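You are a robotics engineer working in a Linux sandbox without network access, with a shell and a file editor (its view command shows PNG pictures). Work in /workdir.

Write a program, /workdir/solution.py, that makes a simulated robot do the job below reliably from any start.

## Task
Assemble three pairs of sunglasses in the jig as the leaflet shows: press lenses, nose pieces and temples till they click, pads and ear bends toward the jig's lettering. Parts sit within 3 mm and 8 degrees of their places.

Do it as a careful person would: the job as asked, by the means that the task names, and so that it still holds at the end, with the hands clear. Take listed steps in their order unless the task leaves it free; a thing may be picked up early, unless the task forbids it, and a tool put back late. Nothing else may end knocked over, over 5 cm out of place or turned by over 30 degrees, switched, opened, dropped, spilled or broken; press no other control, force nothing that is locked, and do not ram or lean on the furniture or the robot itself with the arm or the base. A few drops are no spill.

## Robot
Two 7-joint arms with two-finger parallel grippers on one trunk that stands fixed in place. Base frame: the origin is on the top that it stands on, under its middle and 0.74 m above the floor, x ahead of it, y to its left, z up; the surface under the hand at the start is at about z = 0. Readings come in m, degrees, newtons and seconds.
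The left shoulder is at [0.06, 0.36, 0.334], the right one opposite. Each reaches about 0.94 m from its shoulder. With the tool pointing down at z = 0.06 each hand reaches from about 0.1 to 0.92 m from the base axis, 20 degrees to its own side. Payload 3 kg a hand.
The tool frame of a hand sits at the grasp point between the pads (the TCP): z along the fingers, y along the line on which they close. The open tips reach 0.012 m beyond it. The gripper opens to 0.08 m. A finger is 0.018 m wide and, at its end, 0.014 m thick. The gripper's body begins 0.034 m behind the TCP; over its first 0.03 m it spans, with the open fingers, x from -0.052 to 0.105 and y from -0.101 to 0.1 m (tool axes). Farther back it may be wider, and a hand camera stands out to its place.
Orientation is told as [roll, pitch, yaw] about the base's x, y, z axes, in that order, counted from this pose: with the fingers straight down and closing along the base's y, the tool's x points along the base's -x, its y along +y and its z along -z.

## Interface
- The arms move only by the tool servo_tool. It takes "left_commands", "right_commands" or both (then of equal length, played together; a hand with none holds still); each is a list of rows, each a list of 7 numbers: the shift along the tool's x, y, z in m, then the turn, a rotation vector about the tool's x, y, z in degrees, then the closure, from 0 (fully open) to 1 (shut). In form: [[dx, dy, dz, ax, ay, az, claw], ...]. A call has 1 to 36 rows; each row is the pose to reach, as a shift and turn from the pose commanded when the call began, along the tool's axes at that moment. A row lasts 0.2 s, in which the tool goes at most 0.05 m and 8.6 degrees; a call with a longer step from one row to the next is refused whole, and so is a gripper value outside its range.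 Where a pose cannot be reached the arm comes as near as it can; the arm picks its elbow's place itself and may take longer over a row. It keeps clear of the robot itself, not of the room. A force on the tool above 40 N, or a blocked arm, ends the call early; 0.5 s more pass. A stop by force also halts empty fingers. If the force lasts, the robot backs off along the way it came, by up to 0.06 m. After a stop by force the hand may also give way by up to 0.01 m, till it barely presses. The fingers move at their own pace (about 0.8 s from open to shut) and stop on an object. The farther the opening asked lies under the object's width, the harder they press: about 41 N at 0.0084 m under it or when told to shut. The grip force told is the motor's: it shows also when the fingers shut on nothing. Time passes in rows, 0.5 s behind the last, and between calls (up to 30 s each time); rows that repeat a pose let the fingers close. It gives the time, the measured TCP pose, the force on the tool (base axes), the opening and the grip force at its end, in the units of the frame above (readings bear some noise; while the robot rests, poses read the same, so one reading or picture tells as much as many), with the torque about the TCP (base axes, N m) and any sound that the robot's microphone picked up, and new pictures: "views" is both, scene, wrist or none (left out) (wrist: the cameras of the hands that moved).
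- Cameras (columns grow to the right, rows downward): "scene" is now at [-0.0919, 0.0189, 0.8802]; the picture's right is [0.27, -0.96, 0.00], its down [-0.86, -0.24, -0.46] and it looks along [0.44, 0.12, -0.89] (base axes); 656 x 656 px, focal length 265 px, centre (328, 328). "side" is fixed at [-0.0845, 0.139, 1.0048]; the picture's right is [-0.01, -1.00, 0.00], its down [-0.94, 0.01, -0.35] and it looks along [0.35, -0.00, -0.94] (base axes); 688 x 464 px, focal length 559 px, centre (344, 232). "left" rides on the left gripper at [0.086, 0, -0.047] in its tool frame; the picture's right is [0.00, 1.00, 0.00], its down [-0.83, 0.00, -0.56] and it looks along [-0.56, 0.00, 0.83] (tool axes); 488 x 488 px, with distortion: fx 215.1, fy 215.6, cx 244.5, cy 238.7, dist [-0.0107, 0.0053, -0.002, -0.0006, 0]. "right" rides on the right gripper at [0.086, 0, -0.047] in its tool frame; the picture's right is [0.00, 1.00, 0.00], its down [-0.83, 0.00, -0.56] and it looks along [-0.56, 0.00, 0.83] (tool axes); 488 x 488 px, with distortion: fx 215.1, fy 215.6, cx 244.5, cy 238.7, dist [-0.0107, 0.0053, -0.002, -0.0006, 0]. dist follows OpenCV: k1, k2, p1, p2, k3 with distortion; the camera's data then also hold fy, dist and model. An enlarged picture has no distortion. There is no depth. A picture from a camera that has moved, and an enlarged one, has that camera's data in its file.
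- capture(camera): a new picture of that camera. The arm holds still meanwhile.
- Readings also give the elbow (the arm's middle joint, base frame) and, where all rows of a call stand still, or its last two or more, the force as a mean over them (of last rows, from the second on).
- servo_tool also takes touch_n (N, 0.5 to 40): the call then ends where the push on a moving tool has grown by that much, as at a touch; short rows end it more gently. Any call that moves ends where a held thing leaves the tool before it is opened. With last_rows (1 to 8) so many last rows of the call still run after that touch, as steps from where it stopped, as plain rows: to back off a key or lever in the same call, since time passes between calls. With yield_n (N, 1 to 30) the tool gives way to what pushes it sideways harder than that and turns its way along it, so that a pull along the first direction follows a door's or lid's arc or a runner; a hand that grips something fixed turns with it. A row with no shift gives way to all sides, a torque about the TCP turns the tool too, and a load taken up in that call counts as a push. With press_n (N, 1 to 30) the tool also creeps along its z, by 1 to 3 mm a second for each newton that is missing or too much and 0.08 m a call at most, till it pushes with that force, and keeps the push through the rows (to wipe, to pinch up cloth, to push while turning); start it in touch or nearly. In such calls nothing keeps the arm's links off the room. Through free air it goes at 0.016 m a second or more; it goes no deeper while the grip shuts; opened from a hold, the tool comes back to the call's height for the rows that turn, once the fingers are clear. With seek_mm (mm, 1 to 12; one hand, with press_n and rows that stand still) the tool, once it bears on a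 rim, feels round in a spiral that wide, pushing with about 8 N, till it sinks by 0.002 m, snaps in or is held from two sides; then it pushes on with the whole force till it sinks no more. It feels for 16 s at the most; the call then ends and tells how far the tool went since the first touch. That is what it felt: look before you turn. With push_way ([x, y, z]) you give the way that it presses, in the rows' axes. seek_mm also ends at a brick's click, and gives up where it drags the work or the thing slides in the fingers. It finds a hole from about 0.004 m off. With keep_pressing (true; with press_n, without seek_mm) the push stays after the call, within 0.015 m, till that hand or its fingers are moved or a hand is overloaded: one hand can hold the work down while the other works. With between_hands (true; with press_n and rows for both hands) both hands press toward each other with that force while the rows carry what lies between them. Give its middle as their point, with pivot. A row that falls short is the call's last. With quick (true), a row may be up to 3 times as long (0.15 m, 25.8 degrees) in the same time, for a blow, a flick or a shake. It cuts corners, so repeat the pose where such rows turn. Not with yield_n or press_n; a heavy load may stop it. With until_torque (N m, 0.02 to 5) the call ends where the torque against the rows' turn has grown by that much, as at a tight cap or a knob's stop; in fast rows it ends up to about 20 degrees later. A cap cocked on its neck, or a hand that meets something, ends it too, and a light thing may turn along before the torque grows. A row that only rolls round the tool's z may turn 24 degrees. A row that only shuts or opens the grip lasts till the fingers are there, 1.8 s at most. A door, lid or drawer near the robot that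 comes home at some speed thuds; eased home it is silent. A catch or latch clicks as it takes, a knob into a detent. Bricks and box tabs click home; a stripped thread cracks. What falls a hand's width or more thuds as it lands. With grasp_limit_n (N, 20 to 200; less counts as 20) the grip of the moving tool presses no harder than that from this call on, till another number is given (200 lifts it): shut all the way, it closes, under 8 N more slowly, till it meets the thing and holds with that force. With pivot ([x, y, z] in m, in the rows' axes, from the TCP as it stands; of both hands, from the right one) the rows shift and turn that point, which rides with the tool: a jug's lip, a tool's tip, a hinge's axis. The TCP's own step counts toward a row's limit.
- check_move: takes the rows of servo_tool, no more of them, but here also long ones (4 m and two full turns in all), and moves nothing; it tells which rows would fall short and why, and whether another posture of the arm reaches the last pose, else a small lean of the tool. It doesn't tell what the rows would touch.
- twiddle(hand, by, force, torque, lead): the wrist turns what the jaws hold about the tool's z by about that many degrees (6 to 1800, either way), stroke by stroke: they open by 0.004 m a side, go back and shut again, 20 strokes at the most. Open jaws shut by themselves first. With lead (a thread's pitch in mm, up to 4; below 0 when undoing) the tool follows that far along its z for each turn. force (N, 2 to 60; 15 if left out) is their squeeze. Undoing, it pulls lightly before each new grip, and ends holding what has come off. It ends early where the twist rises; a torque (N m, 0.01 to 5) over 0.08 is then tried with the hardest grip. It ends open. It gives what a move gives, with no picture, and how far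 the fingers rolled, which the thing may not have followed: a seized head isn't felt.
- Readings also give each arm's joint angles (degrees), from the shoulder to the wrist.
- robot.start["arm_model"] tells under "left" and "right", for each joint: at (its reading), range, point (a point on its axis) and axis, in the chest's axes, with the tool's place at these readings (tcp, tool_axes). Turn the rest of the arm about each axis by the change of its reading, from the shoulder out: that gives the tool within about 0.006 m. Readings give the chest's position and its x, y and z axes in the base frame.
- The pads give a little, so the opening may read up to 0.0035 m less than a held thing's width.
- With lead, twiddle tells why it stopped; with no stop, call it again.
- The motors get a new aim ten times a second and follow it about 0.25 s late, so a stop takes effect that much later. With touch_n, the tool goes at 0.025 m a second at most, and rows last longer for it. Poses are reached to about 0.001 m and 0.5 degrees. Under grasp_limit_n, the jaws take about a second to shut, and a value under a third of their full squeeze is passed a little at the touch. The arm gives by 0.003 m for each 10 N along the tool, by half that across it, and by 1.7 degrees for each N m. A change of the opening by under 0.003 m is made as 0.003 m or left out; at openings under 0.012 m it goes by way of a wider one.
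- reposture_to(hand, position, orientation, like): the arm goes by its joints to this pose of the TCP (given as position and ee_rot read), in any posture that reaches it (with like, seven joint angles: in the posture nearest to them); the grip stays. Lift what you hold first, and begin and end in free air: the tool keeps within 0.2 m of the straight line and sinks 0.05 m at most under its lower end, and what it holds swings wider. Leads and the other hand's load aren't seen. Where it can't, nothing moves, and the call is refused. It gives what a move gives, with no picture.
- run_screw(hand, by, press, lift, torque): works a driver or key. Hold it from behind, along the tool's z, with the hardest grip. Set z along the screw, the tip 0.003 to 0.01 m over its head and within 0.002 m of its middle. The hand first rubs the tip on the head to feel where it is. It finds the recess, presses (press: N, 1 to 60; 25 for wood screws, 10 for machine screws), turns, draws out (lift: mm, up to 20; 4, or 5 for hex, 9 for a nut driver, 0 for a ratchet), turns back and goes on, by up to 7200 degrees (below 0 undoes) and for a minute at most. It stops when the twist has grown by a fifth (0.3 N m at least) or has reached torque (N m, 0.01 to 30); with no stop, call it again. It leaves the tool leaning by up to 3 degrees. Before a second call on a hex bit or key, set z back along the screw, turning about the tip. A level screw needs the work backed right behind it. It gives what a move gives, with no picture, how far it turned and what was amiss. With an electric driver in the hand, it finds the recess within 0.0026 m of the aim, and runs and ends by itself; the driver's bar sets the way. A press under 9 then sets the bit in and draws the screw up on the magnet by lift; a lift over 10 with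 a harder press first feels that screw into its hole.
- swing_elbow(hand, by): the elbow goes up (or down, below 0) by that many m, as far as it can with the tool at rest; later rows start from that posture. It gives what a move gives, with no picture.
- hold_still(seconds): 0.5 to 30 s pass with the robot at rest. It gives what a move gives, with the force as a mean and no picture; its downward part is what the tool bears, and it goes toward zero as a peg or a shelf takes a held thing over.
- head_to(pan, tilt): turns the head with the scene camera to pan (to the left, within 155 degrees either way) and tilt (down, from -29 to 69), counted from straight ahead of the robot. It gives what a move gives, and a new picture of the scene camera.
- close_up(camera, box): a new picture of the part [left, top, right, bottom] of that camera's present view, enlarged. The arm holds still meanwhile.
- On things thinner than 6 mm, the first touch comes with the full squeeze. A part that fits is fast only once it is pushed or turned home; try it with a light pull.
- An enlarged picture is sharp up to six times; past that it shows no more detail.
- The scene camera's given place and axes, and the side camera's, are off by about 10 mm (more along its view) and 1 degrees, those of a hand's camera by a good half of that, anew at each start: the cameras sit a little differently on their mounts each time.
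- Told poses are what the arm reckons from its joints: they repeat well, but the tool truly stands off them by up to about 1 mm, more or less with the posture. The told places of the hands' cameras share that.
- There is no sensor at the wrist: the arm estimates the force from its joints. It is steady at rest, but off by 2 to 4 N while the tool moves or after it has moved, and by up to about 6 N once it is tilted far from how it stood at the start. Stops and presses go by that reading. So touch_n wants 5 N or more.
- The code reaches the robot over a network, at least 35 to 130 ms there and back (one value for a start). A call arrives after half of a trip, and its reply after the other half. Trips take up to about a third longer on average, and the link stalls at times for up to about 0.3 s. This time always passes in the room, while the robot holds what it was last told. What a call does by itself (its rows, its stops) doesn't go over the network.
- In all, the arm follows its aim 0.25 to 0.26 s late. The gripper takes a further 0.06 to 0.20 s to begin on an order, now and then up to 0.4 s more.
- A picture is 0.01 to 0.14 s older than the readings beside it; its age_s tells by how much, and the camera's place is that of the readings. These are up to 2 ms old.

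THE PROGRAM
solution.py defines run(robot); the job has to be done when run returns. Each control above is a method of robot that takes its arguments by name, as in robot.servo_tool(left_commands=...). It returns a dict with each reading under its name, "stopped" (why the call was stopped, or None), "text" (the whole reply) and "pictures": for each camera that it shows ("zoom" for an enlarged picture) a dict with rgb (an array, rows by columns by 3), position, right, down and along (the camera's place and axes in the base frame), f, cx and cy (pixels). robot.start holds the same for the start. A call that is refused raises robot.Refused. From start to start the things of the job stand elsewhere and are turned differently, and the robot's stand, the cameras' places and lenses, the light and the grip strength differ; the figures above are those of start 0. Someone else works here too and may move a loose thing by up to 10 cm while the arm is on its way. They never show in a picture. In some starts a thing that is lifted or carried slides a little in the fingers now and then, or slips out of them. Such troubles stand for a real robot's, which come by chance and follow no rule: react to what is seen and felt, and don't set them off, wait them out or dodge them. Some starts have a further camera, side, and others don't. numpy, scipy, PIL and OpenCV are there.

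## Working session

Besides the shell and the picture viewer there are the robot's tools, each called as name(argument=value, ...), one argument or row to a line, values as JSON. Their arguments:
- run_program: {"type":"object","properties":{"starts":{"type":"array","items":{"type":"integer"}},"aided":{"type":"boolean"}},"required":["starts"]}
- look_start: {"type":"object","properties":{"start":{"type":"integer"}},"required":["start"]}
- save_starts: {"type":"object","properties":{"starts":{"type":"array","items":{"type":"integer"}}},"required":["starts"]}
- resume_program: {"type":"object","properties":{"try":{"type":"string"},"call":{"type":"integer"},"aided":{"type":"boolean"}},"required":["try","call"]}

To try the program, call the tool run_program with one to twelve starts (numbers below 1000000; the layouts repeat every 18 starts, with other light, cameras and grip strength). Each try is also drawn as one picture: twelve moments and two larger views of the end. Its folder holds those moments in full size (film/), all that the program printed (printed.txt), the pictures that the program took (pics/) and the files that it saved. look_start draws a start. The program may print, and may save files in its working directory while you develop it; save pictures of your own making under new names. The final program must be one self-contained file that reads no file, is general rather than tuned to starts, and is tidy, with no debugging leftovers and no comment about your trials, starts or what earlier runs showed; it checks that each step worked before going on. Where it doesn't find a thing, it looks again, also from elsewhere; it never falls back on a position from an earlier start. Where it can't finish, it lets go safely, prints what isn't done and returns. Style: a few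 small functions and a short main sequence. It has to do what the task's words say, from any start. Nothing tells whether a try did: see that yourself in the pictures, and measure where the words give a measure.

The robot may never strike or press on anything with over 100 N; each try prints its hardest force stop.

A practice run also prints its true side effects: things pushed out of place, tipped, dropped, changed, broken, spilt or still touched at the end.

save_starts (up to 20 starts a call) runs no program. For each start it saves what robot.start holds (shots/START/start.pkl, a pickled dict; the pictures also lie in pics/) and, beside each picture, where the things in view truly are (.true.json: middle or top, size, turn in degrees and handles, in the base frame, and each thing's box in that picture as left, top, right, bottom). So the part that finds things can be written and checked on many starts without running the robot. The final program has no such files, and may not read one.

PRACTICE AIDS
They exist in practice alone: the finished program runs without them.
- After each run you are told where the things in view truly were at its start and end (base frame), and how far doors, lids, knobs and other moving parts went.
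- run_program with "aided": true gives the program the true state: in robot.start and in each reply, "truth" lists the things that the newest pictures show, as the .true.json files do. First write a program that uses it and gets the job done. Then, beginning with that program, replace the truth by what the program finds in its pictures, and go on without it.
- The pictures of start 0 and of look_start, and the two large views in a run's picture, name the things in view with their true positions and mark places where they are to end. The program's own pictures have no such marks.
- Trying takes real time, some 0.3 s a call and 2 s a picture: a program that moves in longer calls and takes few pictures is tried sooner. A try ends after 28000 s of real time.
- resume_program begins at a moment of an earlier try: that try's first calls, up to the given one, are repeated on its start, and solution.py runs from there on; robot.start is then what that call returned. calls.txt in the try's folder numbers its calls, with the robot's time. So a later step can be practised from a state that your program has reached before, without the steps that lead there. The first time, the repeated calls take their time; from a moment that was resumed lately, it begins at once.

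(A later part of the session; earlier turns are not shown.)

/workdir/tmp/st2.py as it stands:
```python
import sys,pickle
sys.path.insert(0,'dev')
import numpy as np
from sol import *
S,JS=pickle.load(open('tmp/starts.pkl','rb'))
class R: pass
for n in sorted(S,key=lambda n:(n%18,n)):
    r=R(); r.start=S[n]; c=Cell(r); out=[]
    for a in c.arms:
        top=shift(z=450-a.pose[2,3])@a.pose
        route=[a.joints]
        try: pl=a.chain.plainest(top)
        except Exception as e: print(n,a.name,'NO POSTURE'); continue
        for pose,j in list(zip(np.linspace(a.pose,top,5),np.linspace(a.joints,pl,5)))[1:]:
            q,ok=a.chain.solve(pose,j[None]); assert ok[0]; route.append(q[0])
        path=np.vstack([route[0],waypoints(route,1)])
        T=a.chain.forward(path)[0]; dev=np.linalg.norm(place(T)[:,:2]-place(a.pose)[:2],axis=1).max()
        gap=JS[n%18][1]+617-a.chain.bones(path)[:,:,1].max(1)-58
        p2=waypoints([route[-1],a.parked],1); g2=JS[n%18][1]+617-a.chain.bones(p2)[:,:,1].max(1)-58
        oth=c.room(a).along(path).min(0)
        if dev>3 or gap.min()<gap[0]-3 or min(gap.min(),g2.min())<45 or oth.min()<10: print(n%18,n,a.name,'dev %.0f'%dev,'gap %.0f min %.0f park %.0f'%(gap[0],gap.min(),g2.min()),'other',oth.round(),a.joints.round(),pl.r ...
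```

```bash
cd /workdir; sed -n 290,575p src/80_job.py
```

```text
    It is bad to be hard to reach, beyond the leaflet's foot, hemmed in, far off, or where it is now."""
    costs = (1, .5) @ np.sort([reach_estimate(arm, frame(middles) @ DOWN) for arm in cell.arms], 0)
    costs += np.maximum(0, apply(inv(cell.jig @ cell.leaflet), middles)[:, 0] + 20) / 30
    for height, wanted, weight in ((0, 60, 1.5), (10, 55, 4), (40, 150, 6)):
        costs += weight * np.maximum(0, 1 - ground_plan(cell, part, height).query(middles[:, :2])[0] / wanted)
    distances = norm(middles - part.middle(), axis=1)
    return costs + distances / 500 + 3 * (distances < 80) + rng.random(len(costs)) * max(0, part.tries - 1)


def move_aside(cell, part):
    """A move to a free place on the table, as upright as can be, with no more lean than lets the part settle."""
    kind, low, chosen = part.kind, ground_plan(cell, part, 0), []
    leans = np.array([0, *np.outer((10, 20, 30, 40, 55), (-1, 1)).flat])
    grid = product(range(-245, 240, 40), range(-380, 500, 40), yaws(45))
    spots = cell.jig @ [shift(x, y) @ yaw for x, y, yaw in grid]
    for rest in kind.rests:
        lying = rest @ shift(*-kind.shape.middle)
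        x, y, z = apply(lying, kind.cloud).T
        steadiness = max(0, np.degrees(np.arctan(min(np.ptp(x), np.ptp(y)) / 2 / (z.mean() - z.min()))) - 5)
        goals = spots @ shift(z=-z.min()) @ lying
        goals = goals[low.query(apply(goals, kind.cloud[::15])[..., :2], distance_upper_bound=30)[0].min(1) > 28]
        costs = site_costs(cell, part, apply(goals, kind.shape.middle)[:, 0]) + angle(rest[:3, 2], UP) / 6
        chosen += [(goals[k], np.where(abs(leans) > steadiness, np.inf, costs[k])) for k in np.argsort(costs)[:48]]
    goals, costs = map(np.array, zip(*chosen))
    return Move(cell, part, goals, turns('y', leans), costs.T, True)


def set_aside(cell, part):
    """Moves a part to a free place from where it is easy to take. Temples that wall it in have to make way."""
    move = move_aside(cell, part)
    if pick := move.pick():
        take(cell, part, pick)
        let_go(cell.arm, deliver(move, 8))
    elif not nudge(cell, part):
        walls = [(norm(other.middle() - part.middle()), other) for other in loose(cell) if other.stands()]
        distance, temple = min(walls, key=first, default=(np.inf, None))
        if part.stands() or part.tries < 3 or distance > 170:
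            raise Mishap(f'a {part.kind.name} cannot be moved from where it lies')
        set_aside(cell, temple)


def fingertips(cell, point, tilts):
    """Yields (cost, arm, pose) for the ways to bring shut fingertips down on a point."""
    leaning = np.array([turn('y', tilt) @ DOWN @ shift(5.5 * np.sign(tilt), 0, -12) for tilt in tilts])
    poses = frame(point, level(cell.arm.aim @ DOWN, 0)[:3, :3]) @ np.vstack(np.array(yaws(30))[:, None] @ leaning)
    for arm in cell.arms:
        costs = angle(-poses[:, :3, 2], UP) / 8 + norm(twist(inv(arm.pose) @ poses)[:, 3:], axis=1) / 100
        costs += cell.switch_cost(arm) + reach_estimate(arm, poses)
        yield from ((cost, arm, pose) for cost, pose in zip(costs, poses) if cost < np.inf)


def touch(cell, part, spot):
    """Brings the shut fingertips down on a part at a spot. Returns their stop, and how much too high they touch."""
    room = cache(lambda arm: cell.room(arm, part))
    ways = fingertips(cell, spot + UP * part.kind.cloud[:, 2].max(), range(-30, 31, 15))
    offer = cheapest([(cost, (arm, ABOVE @ pose)) for cost, arm, pose in ways],
                     lambda arm, pose: room(arm).approach(pose, hand_boxes(0, 0), arm.joints))
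    if not offer:
        raise Mishap(f'a {part.kind.name} cannot be pressed where it lies')
    stop = offer[1]
    stop.arm.jaws(0)
    cell.go(stop)
    stop.arm.snapped = False
    return stop, stop.arm.lower(shift(z=-7) @ stop.pose) - 2


def press_home(cell, part, goal):
    """Presses on a part that lies at its goal. Tells whether it clicked."""
    stop, gap = touch(cell, part, place(goal))
    part.presses += gap < 3.7
    if gap > 3.7 or not stop.arm.press():
        stop.arm.failures.append(stop.pose)
    stop.arm.rise(stop.hover[2, 3])
    return stop.arm.snapped


def coax(cell, part, goal):
    """Leads a lens that lies askew on its rim to its goal, under a light push. Tells whether it clicked on the way."""
    pose = min(part.pose @ part.kind.twins, key=lambda pose: norm(twist(inv(goal) @ pose)))
    stop, _ = touch(cell, part, place(pose) - 2 * UP)
    stop.arm.glide(shift(z=-2) @ stop.arm.aim, 1)
    stop.arm.glide(level(goal, 0) @ inv(level(pose, 0)) @ stop.arm.aim, .7)
    stop.arm.rise(stop.hover[2, 3])
    return stop.arm.snapped


def could_be_gripped(cell, part, pose):
    rooms = [cell.room(arm, part) for arm in cell.arms]
    return any(approach_with(room, pose @ grip.pose, part.kind, grip, room.arm.joints)
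               for room, grip in product(rooms, part.kind.grips) if reach_estimate(room.arm, pose @ grip.pose) < np.inf)


def strokes(cell, part):
    """Yields (cost, start, way, dip) for fingertips that shove a part where it is free to go, or drag its top.

    A front should end where it can be gripped."""
    cloud, others = part.cloud(), [(other.kind.shape, other.pose) for other in cell.parts if other is not part]
    heights, low = relief([(STATION, cell.jig), *cell.blockers(part), *others]), cloud[:, 2].min()
    ways = np.vstack([oval(0, 0, 0, length, length, count=18) for length in (20, 40, 65)])
    for way, cost in zip(ways, site_costs(cell, part, part.middle() + ways) + 4 * (norm(ways, axis=1) < 30)):
        gaps = heights(cloud + np.linspace(0, way, 25)[:, None]).min(1)
        if gaps[0] - gaps.min() > max(1, part.tries / 2 - 1):
            continue
        cost += 10 * (part.kind in FRONT.values() and not could_be_gripped(cell, part, frame(.85 * way) @ part.pose))
        for height in np.linspace(low + 1, cloud[:, 2].max() - 2.5, 4):
            rear = min(cloud[cloud[:, 2] > height + 1.5], key=way.dot)
            aside = abs(np.cross(unit(way), rear - part.middle())[2])
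            start = np.r_[rear[:2], height] - 17 * unit(way) + rng.uniform(-7, 7) * np.cross(UP, unit(way))
            yield cost + aside / 10 + (height - low) / 15, start, way + 5 * unit(way), 0
        for lead in (0, part.kind.shape.radius):
            top = cloud[np.argmin(norm(cloud - part.middle() - lead * unit(way), axis=1) / 4 - cloud[:, 2])]
            yield cost + 6 + lead / 50, np.r_[top[:2], cloud[norm(cloud - top, axis=1) < 20, 2].max() + 1], way, 4


def nudge(cell, part):
    """Shoves or drags a part that cannot be gripped where it lies. Tells whether there was a way to."""
    room, hand = cache(cell.room), hand_boxes(0, 0)
    others = room(cell.arm, part).points
    others = others[norm(others - part.middle(), axis=1) < 300]

    def price(arm, pose, way, dip):
        poses = frame(np.linspace(0, way, 8)) @ shift(z=-dip / 2) @ pose
        if clearance(poses, hand[5:], others, 1).min() > .5 and clearance(poses, hand[:5], others, 1).min() > .5:
            offer = room(arm).approach(pose, hand, arm.joints)
            return offer and room(arm, part).approach(poses[-1], hand, arm.joints) and (offer[0], (offer[1], way, dip))

    offer = cheapest([(cost + more, (arm, pose, *stroke)) for cost, start, *stroke in strokes(cell, part)
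                      for more, arm, pose in fingertips(cell, start, range(-45, 46, 15))], price)
    if not offer:
        return False
    (arm, pose, hover, _), way, dip = offer[1]
    arm.jaws(0)
    cell.go(offer[1][0])
    arm.failures.append(pose)
    if arm.lower(shift(z=-dip) @ pose) < 2 + dip:
        arm.glide(frame(way) @ shift(z=-dip / 4) @ arm.aim, 3, touch_n=10)
        part.pose = frame(.85 * place(arm.pose - pose) * (1, 1, 0)) @ part.pose
    arm.rise(hover[2, 3])
    return True


# ---------------------------------------------------------------- the job

def seat_pose(cell, seat):
    return cell.jig @ shift(*seat.place)


def loose(cell, kind=None):
    return [part for part in cell.parts if kind in (part.kind, None) and not part.seat]


def in_the_way(cell, part, goal, margin=5):
    """The loose parts that lie on a part, or within a margin of where it is to go. A front would wall small ones in."""
    here, there = KDTree(part.cloud()[:, :2]), KDTree(apply(goal, part.kind.cloud)[:, :2])

    def hinders(other):
        points = other.cloud()
        gaps, nearest = here.query(points[:, :2])
        covers = (gaps < 1.5).any() and np.median((points[:, 2] - part.cloud()[nearest, 2])[gaps < 1.5]) > 0
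        walled = part.kind in FRONT.values() and other.kind not in FRONT.values()
        return there.query(points[:, :2])[0].min() < margin + 15 * walled or covers and not part.stands()

    return [other for other in loose(cell) if other is not part and not other.stands() and hinders(other)]


def misfit(part, goal):
    """How far any point of a part is from where it would be at a pose."""
    return min(norm(apply(part.pose @ twin, part.kind.cloud) - apply(goal, part.kind.cloud), axis=1).max()
               for twin in part.kind.twins)


def lies_at(part, goal):
    """Tells whether a part lies on its seat. Nothing but its placing sets which way a nose piece points."""
    return misfit(part, goal) < 3.5 and (part.kind is not NOSE or abs(twist(inv(goal) @ part.pose)[5]) < 4.5)


def lies_askew(part, goal):
    return part.kind in LENS.values() and 1.5 < misfit(part, goal) < 12


def measure(cell, part):
    if not part.stands() and not cell.inspect(part):
        raise Gone(part, 'is no longer where it was')


def make_fast(cell, part, seat, clicked=False):
    """Checks a front in its nest, or presses another part until it clicks.

    A nose piece that will not may be upside down. A lens that gives no further may have clicked unheard."""
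    goal, is_lens = seat_pose(cell, seat), part.kind in LENS.values()
    if not (clicked or is_lens and press_home(cell, part, goal)):
        measure(cell, part)
        if not lies_at(part, goal):
            raise Mishap(f'a {part.kind.name} does not lie on its seat')
        if is_lens and part.presses > 6:
            print(f'Not sure: a {part.kind.name} lies on its seat and gives no further, but no click was heard.')
        elif part.kind not in FRONT.values() and not any(press_home(cell, part, goal) for _ in range(2)):
            part.pose = part.pose @ NOSE.flips[part.kind is NOSE]
            raise Mishap(f'a {part.kind.name} did not click')
    part.pose, part.seat = goal, seat


def insert(cell, part, seat, move, pick):
    """Carries a part to its seat and makes it fast."""
    take(cell, part, pick)
    if part.may_be_flipped():
        check_side(cell)
    stop, arm = deliver(move, part.kind.gap), cell.arm
    if part.stands() and not arm.press():
        arm.rise(stop.hover[2, 3])
        raise Mishap(f'a {part.kind.name} did not click')
    let_go(arm, stop)
    if arm.snapped and part.kind not in FRONT.values():
        part.pose, part.seat = seat_pose(cell, seat), seat
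    else:
        make_fast(cell, part, seat)


def work_on(cell, seat):
    """Fills a seat, or does what has to be done before it can be filled."""
    if all(part.is_doubtful() for part in loose(cell, seat.kind)):
        cell.search()
    if not loose(cell, seat.kind):
        raise Mishap(f'a {seat.kind.name} was not found')
    goal = seat_pose(cell, seat)
    part = min(loose(cell, seat.kind),
               key=lambda part: (misfit(part, goal) > 10, part.tries // 2, len(in_the_way(cell, part, goal))))
    part.tries += 1
    hindrances = in_the_way(cell, part, goal)
    if not hindrances:
        measure(cell, part)
        if part.tries % 3 and part.tries > 3 * part.may_be_flipped() and lies_askew(part, goal):
            return make_fast(cell, part, seat, coax(cell, part, goal))
        if part.tries % 2 and lies_at(part, goal):
            return make_fast(cell, part, seat)
        move = Move(cell, part, goal[None], turns('x', part.kind.leans))
        if pick := move.pick():
            return insert(cell, part, seat, move, pick)
        hindrances = (in_the_way(cell, part, part.pose, 15), in_the_way(cell, part, goal, 30), [])[part.tries % 3]
    if hindrances:
        part = min(hindrances, key=lambda other: other.tries)
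        part.tries += 1
        measure(cell, part)
    set_aside(cell, part)


def free_hand(cell, at_once):
    """Lays the held part in a free place, or as a last resort straight down."""
    arm = cell.arm
    if at_once:
        stop = Stop(arm, arm.pose, arm.pose, arm.joints)
        arm.lower(shift(z=-arm.held.cloud()[:, 2].min()) @ arm.pose)
    else:
        stop = deliver(move_aside(cell, arm.held), 8)
    let_go(arm, stop)


def recover(cell, mishap):
    """Frees the hand after a mishap, and looks for a part that has gone."""
    for attempt in range(8):
        try:
            cell.arm.rise(cell.arm.pose[2, 3] + 20)
            if cell.arm.held:
                free_hand(cell, attempt > 2)
            break
        except Mishap as further:
            mishap = further
    if isinstance(mishap, Gone):
        cell.parts.remove(mishap.part)
        with suppress(Mishap):
            cell.search(mishap.part.middle())


def check_fronts(cell):
    """A front counts as loose again if its edges do not show in its nest, or show better beside it."""
    for front in cell.seated_fronts():
        kind, pictures = front.kind, cell.views(front)
        poses = [fit(kind.shape, front.pose, pictures, spread, kind.grain)
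                 for spread in ((1, 1, 1, .5, .5, .5, 0), (2.5, 2, 1.5, 2, 2, 2, 0))]
        marks = [np.mean([support(kind.shape, pose, picture, kind.grain) for picture in pictures]) for pose in poses]
        best = np.argmax(np.multiply(marks, (1.1, 1)))
        if marks[best] < .25 or misfit(front, poses[best]) > 5.5:
            print(f'Trying again: a {kind.name} has left its nest.')
            front.seat, front.pose = None, poses[best]
```

```bash
cd /workdir; sed -i 's/assert ok\[0\]; route.append(q\[0\])/ok[0] or print("unsolved",n,a.name,j.round(),q.round()); route.append(q[0])/' tmp/st2.py; python tmp/st2.py
```

```text
4 76 right dev 1 gap 592 min 589 park 596 other [ 15. 328.] [24. 27.  6. 84. -3. 69. 30.] [28. 28.  0. 63. -0. 90. 28.]
unsolved 24 left [ -1. -62. -12. 160. -10.  81.  -4.] [[-15. -60.  -0. 161.   0.  80. -15.]]
unsolved 24 left [ -6. -61.  -8. 156.  -7.  84.  -8.] [[-15. -60.  -0. 157.   0.  84. -15.]]
7 43 right dev 1 gap 591 min 588 park 595 other [ 15. 311.] [25. 24.  6. 91. -3. 65. 31.] [29. 23.  0. 70. -0. 87. 29.]
9 117 left dev 1 gap -1 min -1 park 47 other [ 15. 335.] [ 57. -23. -31. 142. -14.  59.  35.] [ 24. -24.   0. 126.  -0.  78.  24.]
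12 12 left dev 1 gap 85 min 54 park 49 other [ 15. 263.] [ 61.   2. -40. 130.   2.  48.  20.] [ 21.  -8.  -0. 110.  -0.  78.  21.]
13 103 right dev 1 gap 705 min 702 park 709 other [ 15. 289.] [33. 33.  5. 80. -3. 67. 39.] [37. 35.  0. 50. -0. 95. 37.]
17 89 right dev 1 gap 661 min 641 park 644 other [ 15. 318.] [ 62. -19. -40. 139. -14.  56.  32.] [ 21. -20.   0. 122.   0.  78.  21.]
```

```bash
cd /workdir; cat dev/ev.sh; grep -n "PRINT" runs/046_start116/log.txt | cut -c1-160 | head -70
```

```text
#!/bin/bash
# ev.sh RUN FROM TO: two-view sightings, plans and events, short
awk -v a=$2 -v b=$3 '$1+0>=a && $1+0<=b' /workdir/runs/$1/log.txt | grep -E "sight [a-z ]*\[[0-9]+,|plan|put|PRINT|GAP|NUDGE|RELAY|PRESSED|SEARCHED|side " | grep -v "plan .* None" | cut -c1-5,16- | sed 's/\( 0\.[0-9][0-9]\)\( 0\.[0-9][0-9]\)*/\1/; s/\.[0-9]\([] ]\)/\1/g; s/\.\([] ]\)/\1/g; s/  */ /g; s/\[ /[/g; s/nose piece/N/; s/TRUE d\[[^]]*\]//; s/PRINT Trying again: //; s/put .* goal/ goal/' | cut -c1-120
258: 175   347  116 PRINT Trying again: a cream front is no longer where it was.
484: 326   615  158 PRINT Trying again: a blue lens slipped out of the fingers.
591: 394   716  169 PRINT Trying again: a blue lens slipped out of the fingers.
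669: 456   836  201 PRINT Trying again: the fingers missed a blue lens.
693: 471   865  210 PRINT Trying again: the fingers missed a blue lens.
773: 529   964  221 PRINT Trying again: a brown lens slipped out of the fingers.
1019: 723  1300  278 PRINT Trying again: the left arm found no way.
1043: 738  1333  287 PRINT Trying again: the fingers missed a blue lens.
1161: 826  1514  348 PRINT Trying again: the fingers missed a blue lens.
1189: 845  1562  379 PRINT Trying again: a brown lens is no longer where it was.
1303: 921  1702  403 PRINT Trying again: the fingers missed a blue lens.
1317: 930  1715  412 PRINT Trying again: a blue lens is no longer where it was.
1386: 980  1820  429 PRINT Trying again: a blue lens slipped out of the fingers.
1458:1031  1915  462 PRINT Trying again: the fingers missed a blue lens.
1486:1050  1958  477 PRINT Trying again: the fingers missed a blue lens.
1513:1068  2006  493 PRINT Trying again: the fingers missed a blue lens.
1542:1088  2056  510 PRINT Trying again: the fingers missed a blue lens.
1679:1205  2274  583 PRINT Trying again: the fingers missed a blue lens.
1733:1243  2355  609 PRINT Trying again: the fingers missed a blue lens.
1763:1264  2411  630 PRINT Trying again: the fingers missed a blue lens.
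1790:1282  2464  654 PRINT Trying again: the fingers missed a blue lens.
1802:1291  2478  658 PRINT Trying again: a blue lens is no longer where it was.
2040:1505  2863  780 PRINT Trying again: a blue lens was not found.
2064:1521  2882  782 PRINT Stopped: gave up on a blue lens.
2065:1521  2882  782 PRINT Not done: blue lens of the cream pair, nose piece of the cream pair, nose piece of the red pair, nose piece of the black pair, cream 
```

```bash
cd /workdir; bash dev/ev.sh 046_start116 300 1521 | cut -c1-130 | head -190
```

```text
 317 sight blue lens [95, 96] 0.81 [0 -159 24][-0 0 -0] 
 317 plan blue lens right cost 0 open 46 pick [0 -159 35][0 0 89]
 326 a blue lens slipped out of the fingers.
 330 SEARCHED missing []
 334 sight blue lens [99, 100] 0.71 [-2 -277 13][-14 -0 -6] 
 334 plan blue lens right cost 0 open 46 pick [-2 -274 23][-0 14 83 ]
 342  goal [-72 -33 15][0 0 -0]
 349 GAP blue lens 6.0
 361 PRESSED blue lens True
 368 sight blue lens [104, 105] 0.32 [0 -160 24][2 -9 3] 
 368 plan blue lens left cost 0 open 46 pick [-1 -161 36][9 2 -85]
 393 ASIDE side same
 393  goal [-72 33 15][0 0 -0]
 394 a blue lens slipped out of the fingers.
 411 sight blue lens [118, 119, 118, 119] 0.48 [-72 -32 16][-6 -0 -2] 
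 438 SEARCHED missing []
 445 sight blue lens [130, 131] 0.83 [-204 -134 1][-0 0 51] 
 445 plan blue lens left cost 2 open 60 pick [-203 -133 15][1 -20 -128]
 456 the fingers missed a blue lens.
 462 sight blue lens [133, 134] 0.89 [-204 -134 1][0 -0 51] 
 462 plan blue lens left cost 2 open 60 pick [-203 -132 15][0 29 51]
 471 the fingers missed a blue lens.
 479 sight brown lens [136, 137] 0.78 [67 -230 25][0 -0 -0] 
 479 plan brown lens left cost 0 open 57 pick [67 -230 35][0 0 -50]
 487  goal [0 -33 15][0 0 -0]
 494 GAP brown lens 4.3
 511 PRESSED brown lens True
 519 sight brown lens [141, 142] 0.57 [72 -159 24 ][-2 0 0] 
 519 plan brown lens right cost 0 open 57 pick [72 -158 35][1 1 110]
 528  goal [0 33 15][0 0 -0]
 529 a brown lens slipped out of the fingers.
 578 sight brown lens [159, 160] 0.09 [-32 265 20][23 71 113] 
 588 sight brown lens [162, 163] 0.03 [195 233 30][-2 39 -1] 
 608 sight brown lens [167, 168] 0.11 [34 360 28][-11 88 -102] 
 615 sight brown lens [169, 170] 0.10 [103 348 15][0 73 -16] 
 633 SEARCHED missing ['brown lens']
 641 sight green lens [178, 179] 0.54 [-70 -229 25][-0 -0 -6] 
 641 plan green lens left cost 0 open 50 pick [-70 -229 35][0 -0 -96]
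 650  goal [72 -33 15][0 0 -0]
 656 GAP green lens 4.9
 672 PRESSED green lens True
 677 sight green lens [183, 184] 0.46 [-71 -165 24][-0 1 22] 
 677 plan green lens left cost 0 open 50 pick [-71 -164 35][-1 -0 -67]
 686  goal [72 33 15][0 0 -0]
 692 GAP green lens 6.6
 708 PRESSED green lens True
 713 sight blue lens [188, 189] 0.89 [-204 -134 1][0 0 -128] 
 713 plan blue lens left cost 5 open 54 rough pick [-200 -132 16][0 12 30]
 723 the left arm found no way.
 728 sight blue lens [190, 191] 0.88 [-204 -134 1 ][0 -0 51] 
 728 plan blue lens left cost 4 open 54 rough pick [-203 -133 15][0 -12 -149]
 738 the fingers missed a blue lens.
 773 sight brown lens [201, 202] 0.02 [-68 -319 -10][1 77 93] 
 781 sight brown lens [203, 204] 0.02 [31 -323 -0][-86 -7 3] 
 798 sight blue lens [210, 211] 0.63 [-222 -141 2][-1 -1 103] 
 804 sight brown lens [213, 214, 213, 214] 0.56 [0 -31 17][0 -0 5] 
 809 sight brown lens [215, 216, 215, 216] 0.08 [-66 -130 -11][57 58 -19] 
 811 SEARCHED missing []
 817 sight blue lens [218, 219] 0.83 [-221 -140 0][1 1 102] 
 817 plan blue lens left cost 5 open 43 rough pick [-220 -139 15][-0 35 30]
 826 the fingers missed a blue lens.
 833 sight brown lens [221, 222, 221, 222] 0.54 [43 -77 14][-0 -9 6] 
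 833 ASIDE NUDGE
 845 sight brown lens [223, 224, 223, 224] 0.11 [34 -94 26][32 19 -27] 
 845 a brown lens is no longer where it was.
 848 SEARCHED missing []
 856 sight brown lens [226, 227, 226, 227] 0.30 [39 -90 10][-0 0 -1] 
 856 plan brown lens right cost 0 open 57 pick [39 -90 21][0 0 88]
 883 ASIDE side same
 883  goal [0 33 15][0 0 -0]
 891 GAP brown lens 3.7
 905 PRESSED brown lens True
 912 sight blue lens [238, 239] 0.72 [-222 -141 2][-1 -1 104] 
 912 plan blue lens left cost 5 open 46 pick [-224 -142 16 ][1 38 15]
 921 the fingers missed a blue lens.
 926 sight blue lens [241, 242] 0.64 [-222 -141 -0][1 -0 101] 
 930 sight blue lens [243, 244] 0.89 [-221 -140 0][0 0 102] 
 930 a blue lens is no longer where it was.
 931 SEARCHED missing []
 935 sight blue lens [245, 246] 0.80 [-222 -140 -0][3 -1 102] 
 935 plan blue lens left cost 4 open 42 rough pick [-224 -141 14][0 -24 -169]
 946  goal [-165 60 1][0 0 -45]
 957 GAP blue lens -1.7
 968 sight blue lens [249, 250] 0.90 [-164 60 1][-0 0 133] 
 968 plan blue lens left cost 0 open 46 pick [-164 60 14][0 0 -136]
 980 a blue lens slipped out of the fingers.
 998 sight blue lens [256, 257] 0.30 [132 134 -0][6 2 179] 
1002 sight blue lens [258, 259] 0.79 [133 134 -0][1 -3 8] 
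1002 SEARCHED missing []
1020 sight blue lens [266, 267] 0.71 [134 134 -1][0 -1 8] 
1020 plan blue lens right cost 5 open 56 rough pick [132 134 14][-0 35 -159]
1031 the fingers missed a blue lens.
1041 sight blue lens [269, 270] 0.51 [150 150 0][1 2 154] 
1041 plan blue lens left cost 5 open 55 rough pick [150 150 13][0 -12 -9]
1050 the fingers missed a blue lens.
1056 sight blue lens [272, 273] 0.71 [150 151 2][-0 2 152] 
1056 plan blue lens left cost 5 open 51 rough pick [150 151 15][0 -12 10]
1068 the fingers missed a blue lens.
1074 sight blue lens [275, 276] 0.71 [152 151 1][-0 2 140] 
1074 plan blue lens right cost 5 open 53 rough pick [150 151 15][0 -12 -9]
1088 the fingers missed a blue lens.
1120 sight blue lens [289, 290, 289, 290] 0.87 [-71 -32 16][0 0 0] 
1132 sight blue lens [295, 296] 0.75 [153 153 -1][-2 0 138] 
1136 sight blue lens [297, 298] 0.80 [153 153 -0][-2 1 138] 
1192 SEARCHED missing ['blue lens']
1196 sight blue lens [316, 317] 0.76 [153 153 -1][-3 1 139] 
1196 plan blue lens right cost 11 open 51 rough pick [151 153 14][0 -24 0]
1205 the fingers missed a blue lens.
1228 sight blue lens [325, 326] 0.42 [152 153 -0][5 -1 142] 
1228 plan blue lens right cost 11 open 49 rough pick [147 152 14][0 -12 10]
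1243 the fingers missed a blue lens.
1248 sight blue lens [328, 329] 0.78 [154 158 -0][0 -0 137] 
1248 plan blue lens left cost 5 open 52 rough pick [150 159 14][0 -12 -9]
1264 the fingers missed a blue lens.
1270 sight blue lens [331, 332] 0.68 [154 164 2][-1 1 136 ] 
1270 plan blue lens left cost 11 open 50 rough pick [153 164 16][-0 35 -179]
1282 the fingers missed a blue lens.
1291 sight blue lens [334, 335] 0.40 [167 166 3 ][-8 -13 106] 
1291 a blue lens is no longer where it was.
1300 sight blue lens [337, 338] 0.80 [168 164 -0][-2 -0 97] 
1307 sight blue lens [339, 340] 0.56 [168 165 2 ][-1 16 106] 
1332 sight blue lens [350, 351, 350, 351] 0.78 [-71 -31 16 ][0 -0 1] 
1336 sight blue lens [352, 353, 352, 353] 0.84 [-71 -32 17][0 0 0] 
1389 SEARCHED missing ['blue lens']
1411 sight blue lens [378, 379, 378, 379] 0.87 [-71 -32 16 ][0 0 0] 
1422 sight blue lens [383, 384, 383, 384] 0.88 [-72 -32 16][-0 0 0] 
1439 sight blue lens [389, 390] 0.79 [168 163 0][-1 -0 99] 
1447 sight blue lens [391, 392] 0.57 [168 163 -2][13 22 108] 
1505 SEARCHED missing ['blue lens']
1505 a blue lens was not found.
1521 PRINT Stopped: gave up on a blue lens.
1521 PRINT Not done: blue lens of the cream pair, N of the cream pair, nose piece of the red pair, nose piece of the bla
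```

View /workdir/runs/046_start116/film.png

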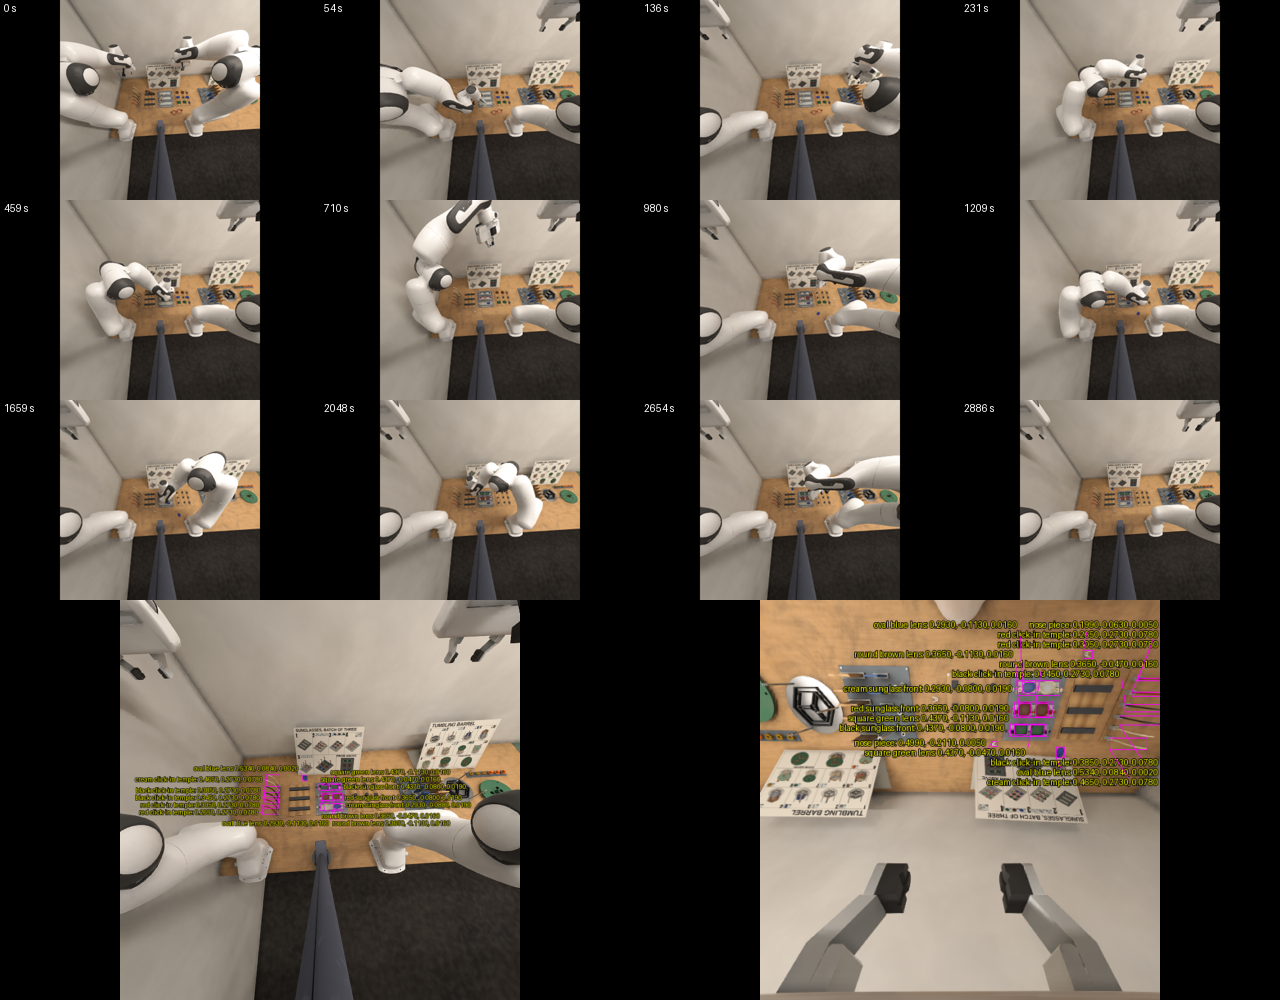

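```bash
cd /workdir; cat src/40_parts.py; awk '($1+0>=445 && $1+0<=472)' runs/046_start116/log.txt | cut -c1-170 | grep -v " pic " | head -60
```

```text
# ---------------------------------------------------------------- the parts and their grips

Grip = namedtuple('Grip', 'pose opening width cost rough', defaults=[False])
Seat = namedtuple('Seat', 'kind colour place')
TILTS = range(-40, 41, 10)


def tip_drop(tilt):
    """How far the rounded fingertips reach below the middle of the pads when the hand leans."""
    sine, cosine = np.sin(np.radians(abs(tilt))), np.cos(np.radians(tilt))
    return max(x * sine + z * cosine for x, z in ((5.5, 9), (7.9, 7.6), (8.8, 5.7)))


def grips(tips, opening, width, cost=0, tilts=TILTS):
    """Grips that close along the y of a frame, with the fingertips just down to its origin."""
    return [Grip(tips @ shift(z=tip_drop(tilt)) @ turn('y', tilt) @ turn('z', flip) @ DOWN @ shift(z=-3),
                 opening, width, cost + abs(tilt) / 40) for tilt in tilts for flip in (0, 180)]


def yaws(step, stop=360, rest=np.eye(4)):
    return list(turns('z', range(0, stop, step)) @ rest)


def tilted(attitudes, tilts, asides):
    """Four groups of attitudes that are tilted, toward the four sides."""
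    return [[turn('yz', tilt, way + aside) @ turn('z', -way - aside) @ attitude
             for tilt, aside, attitude in product(tilts, asides, attitudes)] for way in range(0, 360, 90)]


@dataclass(eq=False)
class Kind:
    """A sort of part."""
    name: str
    count: int
    shape: Shape
    tint: tuple
    attitudes: list                 # groups of ways in which it may lie
    grips: list
    twins: tuple = (np.eye(4),)     # turns that leave it the same
    flips: tuple = (np.eye(4),)     # turns that only leave it looking the same
    rests: tuple = (np.eye(4),)     # how it can be laid down
    leans: tuple = (0,)             # how far from level it may come to its seat
    grain: float = .45              # mm a pixel for fitting
    sure: float = .27               # the merit from which a sighting counts
    force: float = 22               # of the grip
    slack: float = 3                # how far above a grip the fingers may stop
    leeway: float = 2.5             # how far the jaws may close on it as it settles between them
    gap: float = 3.5                # how far above its seat it may touch

    def __post_init__(self):
        self.cloud = self.shape.cloud(2)
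        self.hull = self.cloud[ConvexHull(self.cloud).vertices]
        self.box = np.array([[self.cloud.min(0), self.cloud.max(0)]])


class Part:
    def __init__(self, kind, pose, merit):
        self.kind, self.pose, self.merit, self.seat, self.tries = kind, pose, merit, None, 0
        self.may_have_tumbled, self.was_held, self.presses = True, False, 0

    def middle(self):
        return apply(self.pose, self.kind.shape.middle)[0]

    def cloud(self):
        return apply(self.pose, self.kind.cloud)

    def stands(self):
        return np.ptp(self.cloud()[:, 2]) > 125

    def is_doubtful(self):
        """A part that has defied several tries to grip it may be a mistaken sighting."""
        return not self.seat and not self.was_held and self.tries % 5 == 4

    def may_be_flipped(self):
        return self.may_have_tumbled and self.kind in LENS.values()

    def rough_grips(self):
        """Grips across the part as it lies, or across its upper portion. They serve to move it but may let it turn."""
        found, cloud = [], self.cloud()
        for yaw, share in product(yaws(10, 180), (0, .6)):
            points = apply(inv(yaw), cloud[cloud[:, 2] >= np.quantile(cloud[:, 2], share)])
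            sides = [points[np.abs(points[:, 1] - end(points[:, 1])) < .7] for end in (np.min, np.max)]
            a, b = (side.mean(0) for side in sides)
            if (np.abs(b - a) < (13, 60, 5)).all() and np.ptp(np.vstack(sides)[:, 0]) < 45:
                for depth in (.3, 1, 3):
                    aside = rng.uniform(-4, 4) * (self.tries > 2)
                    tips = inv(self.pose) @ yaw @ shift(*(a + b) / 2) @ shift(aside, 0, -abs(b[2] - a[2]) / 2 - depth)
                    found += grips(tips, b[1] - a[1] + 9, b[1] - a[1], 4 + 9 * share + abs(b[0] - a[0]) / 8 - depth / 4,
                                   (-54, -46, -35, -24, -12, 0, 12, 24, 35, 46, 54))
        return [grip._replace(rough=True) for grip in found]


def front_kind(colour, tint):
    lens = LENSES[colour]
    bridge = 23.2 if colour == 'black' else 27.5
    choices = grips(shift(z=1.2), 52, bridge) + grips(shift(z=2.8), 52, bridge, 1.5)
    for side in (-1, 1):
        choices += grips(shift(0, 33 * side, 1.5) @ turn('z', 90), 2 * lens[0] + 18, 2 * lens[0] + 7, 2.5)
        choices += grips(shift(8, 67 * side, 6) @ turn('z', 90), 24, 12, 3.5)
        inner, outer = (oval(0, 33 * side, 1.2, *lens, offset, 12) for offset in (-1.3, 4))
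        for a, b in zip(inner, outer):
            if abs(a[0]) > 1:
                heading = np.degrees(np.arctan2(a[0] - b[0], b[1] - a[1]))
                choices += grips(frame((a + b) / 2) @ turn('z', heading), 15, 5, 4, range(-40, 41, 20))
    choices += [Grip(shift(z=6.4) @ turn('x', 180) @ pose, opening, width, cost + 4 * (width < 20), width < 20)
                for pose, opening, width, cost, _ in choices]
    rests = [np.eye(4), turn('yx', 11, 180)]
    return Kind(f'{colour} front', 1, front_shape(lens), tint, [yaws(5, rest=rest) for rest in rests], choices,
                rests=rests, leeway=6, gap=2.5)


def lens_kind(colour, name, tint):
    half_x, half_y, _ = LENSES[colour]
    choices = grips(shift(z=-.5), 2 * half_y + 12, 2 * half_y - 1, 2)
    for aside, height, cost in ((0, -.5, 0), (0, .6, 3), (-4, .3, 4), (4, .3, 4)):
        choices += grips(shift(0, aside, height) @ turn('z', 90), 2 * half_x + 12, 2 * half_x - 1, cost)
    flat, flips = yaws(180 if half_x == half_y else 30, 180), [np.eye(4), shift(z=2) @ turn('x', 180)]
    attitudes = [flat, *tilted(flat, (30, 55), (-30, 0, 30)), yaws(10, rest=turn('y', 85))]
    return Kind(f'{name} lens', 2, lens_shape(LENSES[colour]), tint, attitudes, choices,
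                twins=yaws(20 if half_x == half_y else 180), flips=flips, rests=flips, leans=(0, -6, 6),
                sure=.3, slack=1.5, gap=7)


def nose_kind():
    choices, flips = [], [np.eye(4), turn('x', 180)]
    for side in (-1, 1):
        across = turn('z', -17.6 * side) @ shift(-8, -4.05 * side)
        choices += grips(across @ shift(z=-2.8), 30, 19) + grips(across, 26, 19, 1.5)
    sideways = turn('zx', -17.6, 90)
    attitudes = [yaws(15), yaws(15, rest=sideways) + yaws(20, rest=turn('y', -90)), *tilted(yaws(15), [30], [0])]
    return Kind('nose piece', 3, nose_shape(), ((.1, .03, -.02), (.5, .06, .06)), attitudes, choices,
                flips=flips, rests=[*flips, *sideways @ flips], grain=.23, sure=.24)


def temple_kind(colour, tint):
    choices = [grip for x, z, cost in ((-4, 94, 0), (-8, 101, .5), (-12.5, 107, 1))
               for grip in grips(shift(x, 0, z), 22, 4.5, cost, range(-50, 51, 10))]
    places = (80, 6.2, 4), (62, 6.9, 4.5), (44, 8, 5), (28, 9.3, 6), (16, 9.6, 7)
    for roll, (z, width, cost) in product(range(0, 360, 90), places):
        across, height = (width, 4.5) if roll % 180 else (4.5, width)
        choices += grips(shift(z=z) @ turn('yz', 90, roll) @ shift(z=.8 - height / 2), 20, across, cost)
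    attitudes = [yaws(4, rest=turn('yzx', 12, roll, 90)) for roll in range(0, 360, 45)]
    return Kind(f'{colour} temple', 2, temple_shape(), tint, attitudes, choices,
                rests=[*turns('x', (90, -90)), *turns('y', (-60, 60))], sure=.2, force=200, gap=4)


FRONT = {'cream': front_kind('cream', ((-.08, .08, -.16), (.4, .1, .1))),
         'red': front_kind('red', ((-1.1, 1.05, -.08), (.5, .35, .2))),
         'black': front_kind('black', ((-1.6, .1, -.1), (.5, .2, .2)))}
TEMPLE = {'cream': temple_kind('cream', ((-.25, .12, -.2), (.4, .08, .09))),
          'red': temple_kind('red', ((-1.2, .95, -.22), (.5, .35, .22))),
          'black': temple_kind('black', ((-1.55, .2, -.25), (.5, .18, .25)))}
LENS = {'cream': lens_kind('cream', 'blue', ((-.8, -.25, .7), (.45, .3, .35))),
        'red': lens_kind('red', 'brown', ((-1.15, .5, -.55), (.45, .2, .28))),
        'black': lens_kind('black', 'green', ((-1, -.45, -.4), (.45, .25, .25)))}
NOSE = nose_kind()
KINDS = [*FRONT.values(), *LENS.values(), NOSE, *TEMPLE.values()]
STEPS = [[Seat(FRONT[c], c, (row, 0, 13)) for c, row in ROWS.items()],
         [Seat(LENS[c], c, (row, y, 15.6)) for c, row in ROWS.items() for y in (-33, 33)],
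         [Seat(NOSE, c, (row + 8, 0, 23.8)) for c, row in ROWS.items()],
         [Seat(TEMPLE[c], c, (row + 8, y, 25.4)) for c, row in ROWS.items() for y in (-66.5, 66.5)]]


def merit(kind, pose, pictures):
    """From 0 to 1, how well the pictures show a part of this kind at a pose."""
    marks = []
    for picture in pictures:
        colours = skin_colours(kind.shape, pose, picture)
        suits = likeness(colours, picture.grey, kind.tint).sum() / max(len(colours), 10)
        marks.append(support(kind.shape, pose, picture, max(kind.grain, .35)) * suits ** .5)
    return np.prod(marks) ** (1 / len(marks))


def sightings(kind, pictures, point, reach, count, guesses=()):
    """The likeliest parts of a kind within reach of a point, the best first."""
    shape, seeds, found = kind.shape, [(pose, pictures) for pose in guesses], []
    for picture, attitudes in product(pictures, kind.attitudes):
        rough = matches(shape, kind.tint, attitudes, picture, np.r_[point[:2], 14], reach, 4 * kind.grain)
        views = sorted(pictures, key=lambda other: other is not picture)
        seeds += [(pose, views) for pose in rough[:count + 6] if picture.shows(apply(pose, shape.middle))[0]][:count]
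    for (pose, views), tilt in product(seeds, (1.5, 15)):
        if likeness(skin_colours(shape, pose, views[0]), views[0].grey, kind.tint).sum() > 10:
            pose = fit(shape, pose, views, (2, 2, 2, tilt, tilt, 8, 7), max(kind.grain, .35))
            way_up = guesses[0][:3, 2] + .6 * UP if guesses else UP
            pose = max(pose @ kind.flips, key=lambda flipped: flipped[:3, 2] @ way_up)
            lies_flat = np.abs(pose[2, :3]).max() > .998
            found.append(Part(kind, pose, merit(kind, pose, pictures) * (1 if lies_flat else .92)))
    return sorted(found, key=lambda part: -part.merit)


 445   805  198   sight blue lens [130, 131] 0.83 0.83 0.82 0.82 0.82 0.82 0.82 0.82 0.82 0.82 0.82 0.82 0.82 0.82 0.82 0.29 0.28 0.22 0.22 0.19 0.16 0.12 0.08 0.07 0.05 
 445   805  199  plan blue lens None
 445   805  199  ASIDE blue lens
 445   805  201  plan blue lens left cost 2.5 open 60 pick [-203.9 -133.7   15.2][   1.   -20.1 -128.5]
 446   805  201    REFUSED reposture_to it found no way there; nothing moved {'like': array([ 53.8,  34.6,  20.7, 120.7, -20.8,  25.7,  24.8]), 'position': array([ 0.2, -
 447   821  201    . servo l  [ 195.3 -203.    48. ] [ -3  -2 -65] F [ 1 -1  0] w0.0   
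 448   823  201    . repos l  [ 160.5 -213.2   54.8] [   1  -20 -129] F [ 1 -1  0] w0.0 q[ 31  44  41 125 -41  13 -28]  
 449   826  201    . servo l  [ 160.4 -214.1   54.7] [   1  -20 -129] F [ 1 -1  0] w60.5   
 450   826  201   fit blue lens [132] [-204.9 -132.9    1. ][-0.7 -0.  52.6] d [ 1.   1.5 -1.6  0.2 -0.2  0.8] sup 0.81
 450   826  201   fit blue lens [132] [-204.8 -132.8    1.1][-0.8 -0.1 52.9] d [ 1.2  1.5 -1.5  0.1 -0.3  1. ] sup 0.80
 450   826  201   fit blue lens [132] [-204.9 -132.8    1. ][-0.9 -0.1 53.4] d [ 1.1  1.6 -1.5 -0.  -0.2  1.6] sup 0.81
 451   827  201    . servo l  [ 159.7 -212.5   54.6] [   1  -20 -128] F [ 0 -2  0] w60.5   
 452   829  201    . servo l {'touch_n': 8} [ 159.7 -212.4   29.7] [   1  -20 -128] F [ 1 -1  0] w60.5   
 453   832  201    . servo l {'touch_n': 6} [ 159.9 -212.2   14.8] [   1  -20 -128] F [ 1 -1  0] w60.5   STOP l changed by as much as was asked; the commanded pose now li
 454   834  201    . servo l  [ 159.9 -212.3   14.8] [   1  -20 -128] F [ 1 -1  0] w60.5   
 455   834  201    . servo l  [ 159.9 -212.3   14.8] [   1  -20 -128] F [ 1 -1  0] w60.5   
 456   836  201    . servo l  [ 159.5 -211.8   54.3] [   1  -20 -128] F [ 1  0 -1] w60.5   
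 456   836  201 PRINT Trying again: the fingers missed a blue lens.
 457   838  201    . servo l  [ 160.4 -211.9   74.5] [   1  -20 -128] F [ 1 -1 -2] w60.5   
 457   838  201 WORK blue lens cream (-72, 33, 15.6)
 458   840  202    . repos l  [ 193. -202.   59.] [ -4  -2 -64] F [0 0 1] w60.5 q[ 53  33  22 121 -19  27  24]  
 459   842  202    . repos l  [ 195.  -224.5  128.6] [0 0 0] F [ 1 -1  0] w60.5 q[ 77  25   0 117   0  38  77]  
 461   844  202    . repos l  [ 259.2 -224.1   86.8] [ 0 34  0] F [0 0 2] w60.5 q[60 40  4 98 31 62 44]  
 462   844  206   sight blue lens [133, 134] 0.89 0.89 0.89 0.89 0.89 0.89 0.89 0.89 0.89 0.89 0.89 0.89 0.89 0.89 0.75 0.40 0.36 0.35 0.34 0.28 0.21 0.18 0.18 0.07 0.04 
 462   844  207  plan blue lens None
 462   844  207  ASIDE blue lens
 462   844  209  plan blue lens left cost 2.8 open 60 pick [-203.3 -132.9   15.2][ 0.  29.4 51.8]
 463   853  209    . repos l  [ 196.6 -247.7   71.3] [-2 34 24] F [ 1 -2  1] w60.5 q[ 59  36  14 111  46  37  56]  
 464   854  209    . repos l  [ 161.2 -213.    54.1] [ 0 30 52] F [ 1 -1  0] w60.5 q[ 61  33  20 124  63  13  68]  
 465   854  209   fit blue lens [135] [-203.8 -133.9    1.4][ 0.3 -0.5 51.1] d [ 0.3 -0.2 -1.2  0.2  0.1 -0.7] sup 0.94
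 465   854  209   fit blue lens [135] [-203.8 -133.8    1.4][ 0.1 -0.5 51. ] d [ 0.3 -0.2 -1.2  0.1  0.1 -0.8] sup 0.94
 465   854  210   fit blue lens [135] [-203.8 -133.8    1.3][ 0.2 -0.5 51. ] d [ 0.3 -0.2 -1.2  0.1  0.1 -0.8] sup 0.94
 466   855  210    . servo l  [ 161.3 -213.3   55.1] [ 0 29 51] F [ 1 -1  1] w60.5   
 467   858  210    . servo l {'touch_n': 8} [ 161.7 -212.7   30.3] [ 0 29 51] F [ 1 -1  2] w60.5   
 468   861  210    . servo l {'touch_n': 6} [ 162.2 -212.9   15.2] [ 0 29 51] F [0 0 2] w60.5   STOP l changed by as much as was asked; the commanded pose now lies on the
 469   862  210    . servo l  [ 162.  -213.    15.2] [ 0 29 51] F [0 0 2] w60.5   
 470   863  210    . servo l  [ 162.  -213.    15.2] [ 0 29 51] F [0 0 2] w60.5   
 471   865  210    . servo l  [ 161.6 -212.9   54.4] [ 0 29 51] F [ 0 -1  1] w60.5   
 471   865  210 PRINT Trying again: the fingers missed a blue lens.
 472   866  210    . servo l  [ 161.7 -212.5   75. ] [ 0 29 51] F [ 0 -1  0] w60.5   
 472   866  210 WORK brown lens red (0, -33, 15.6)
```

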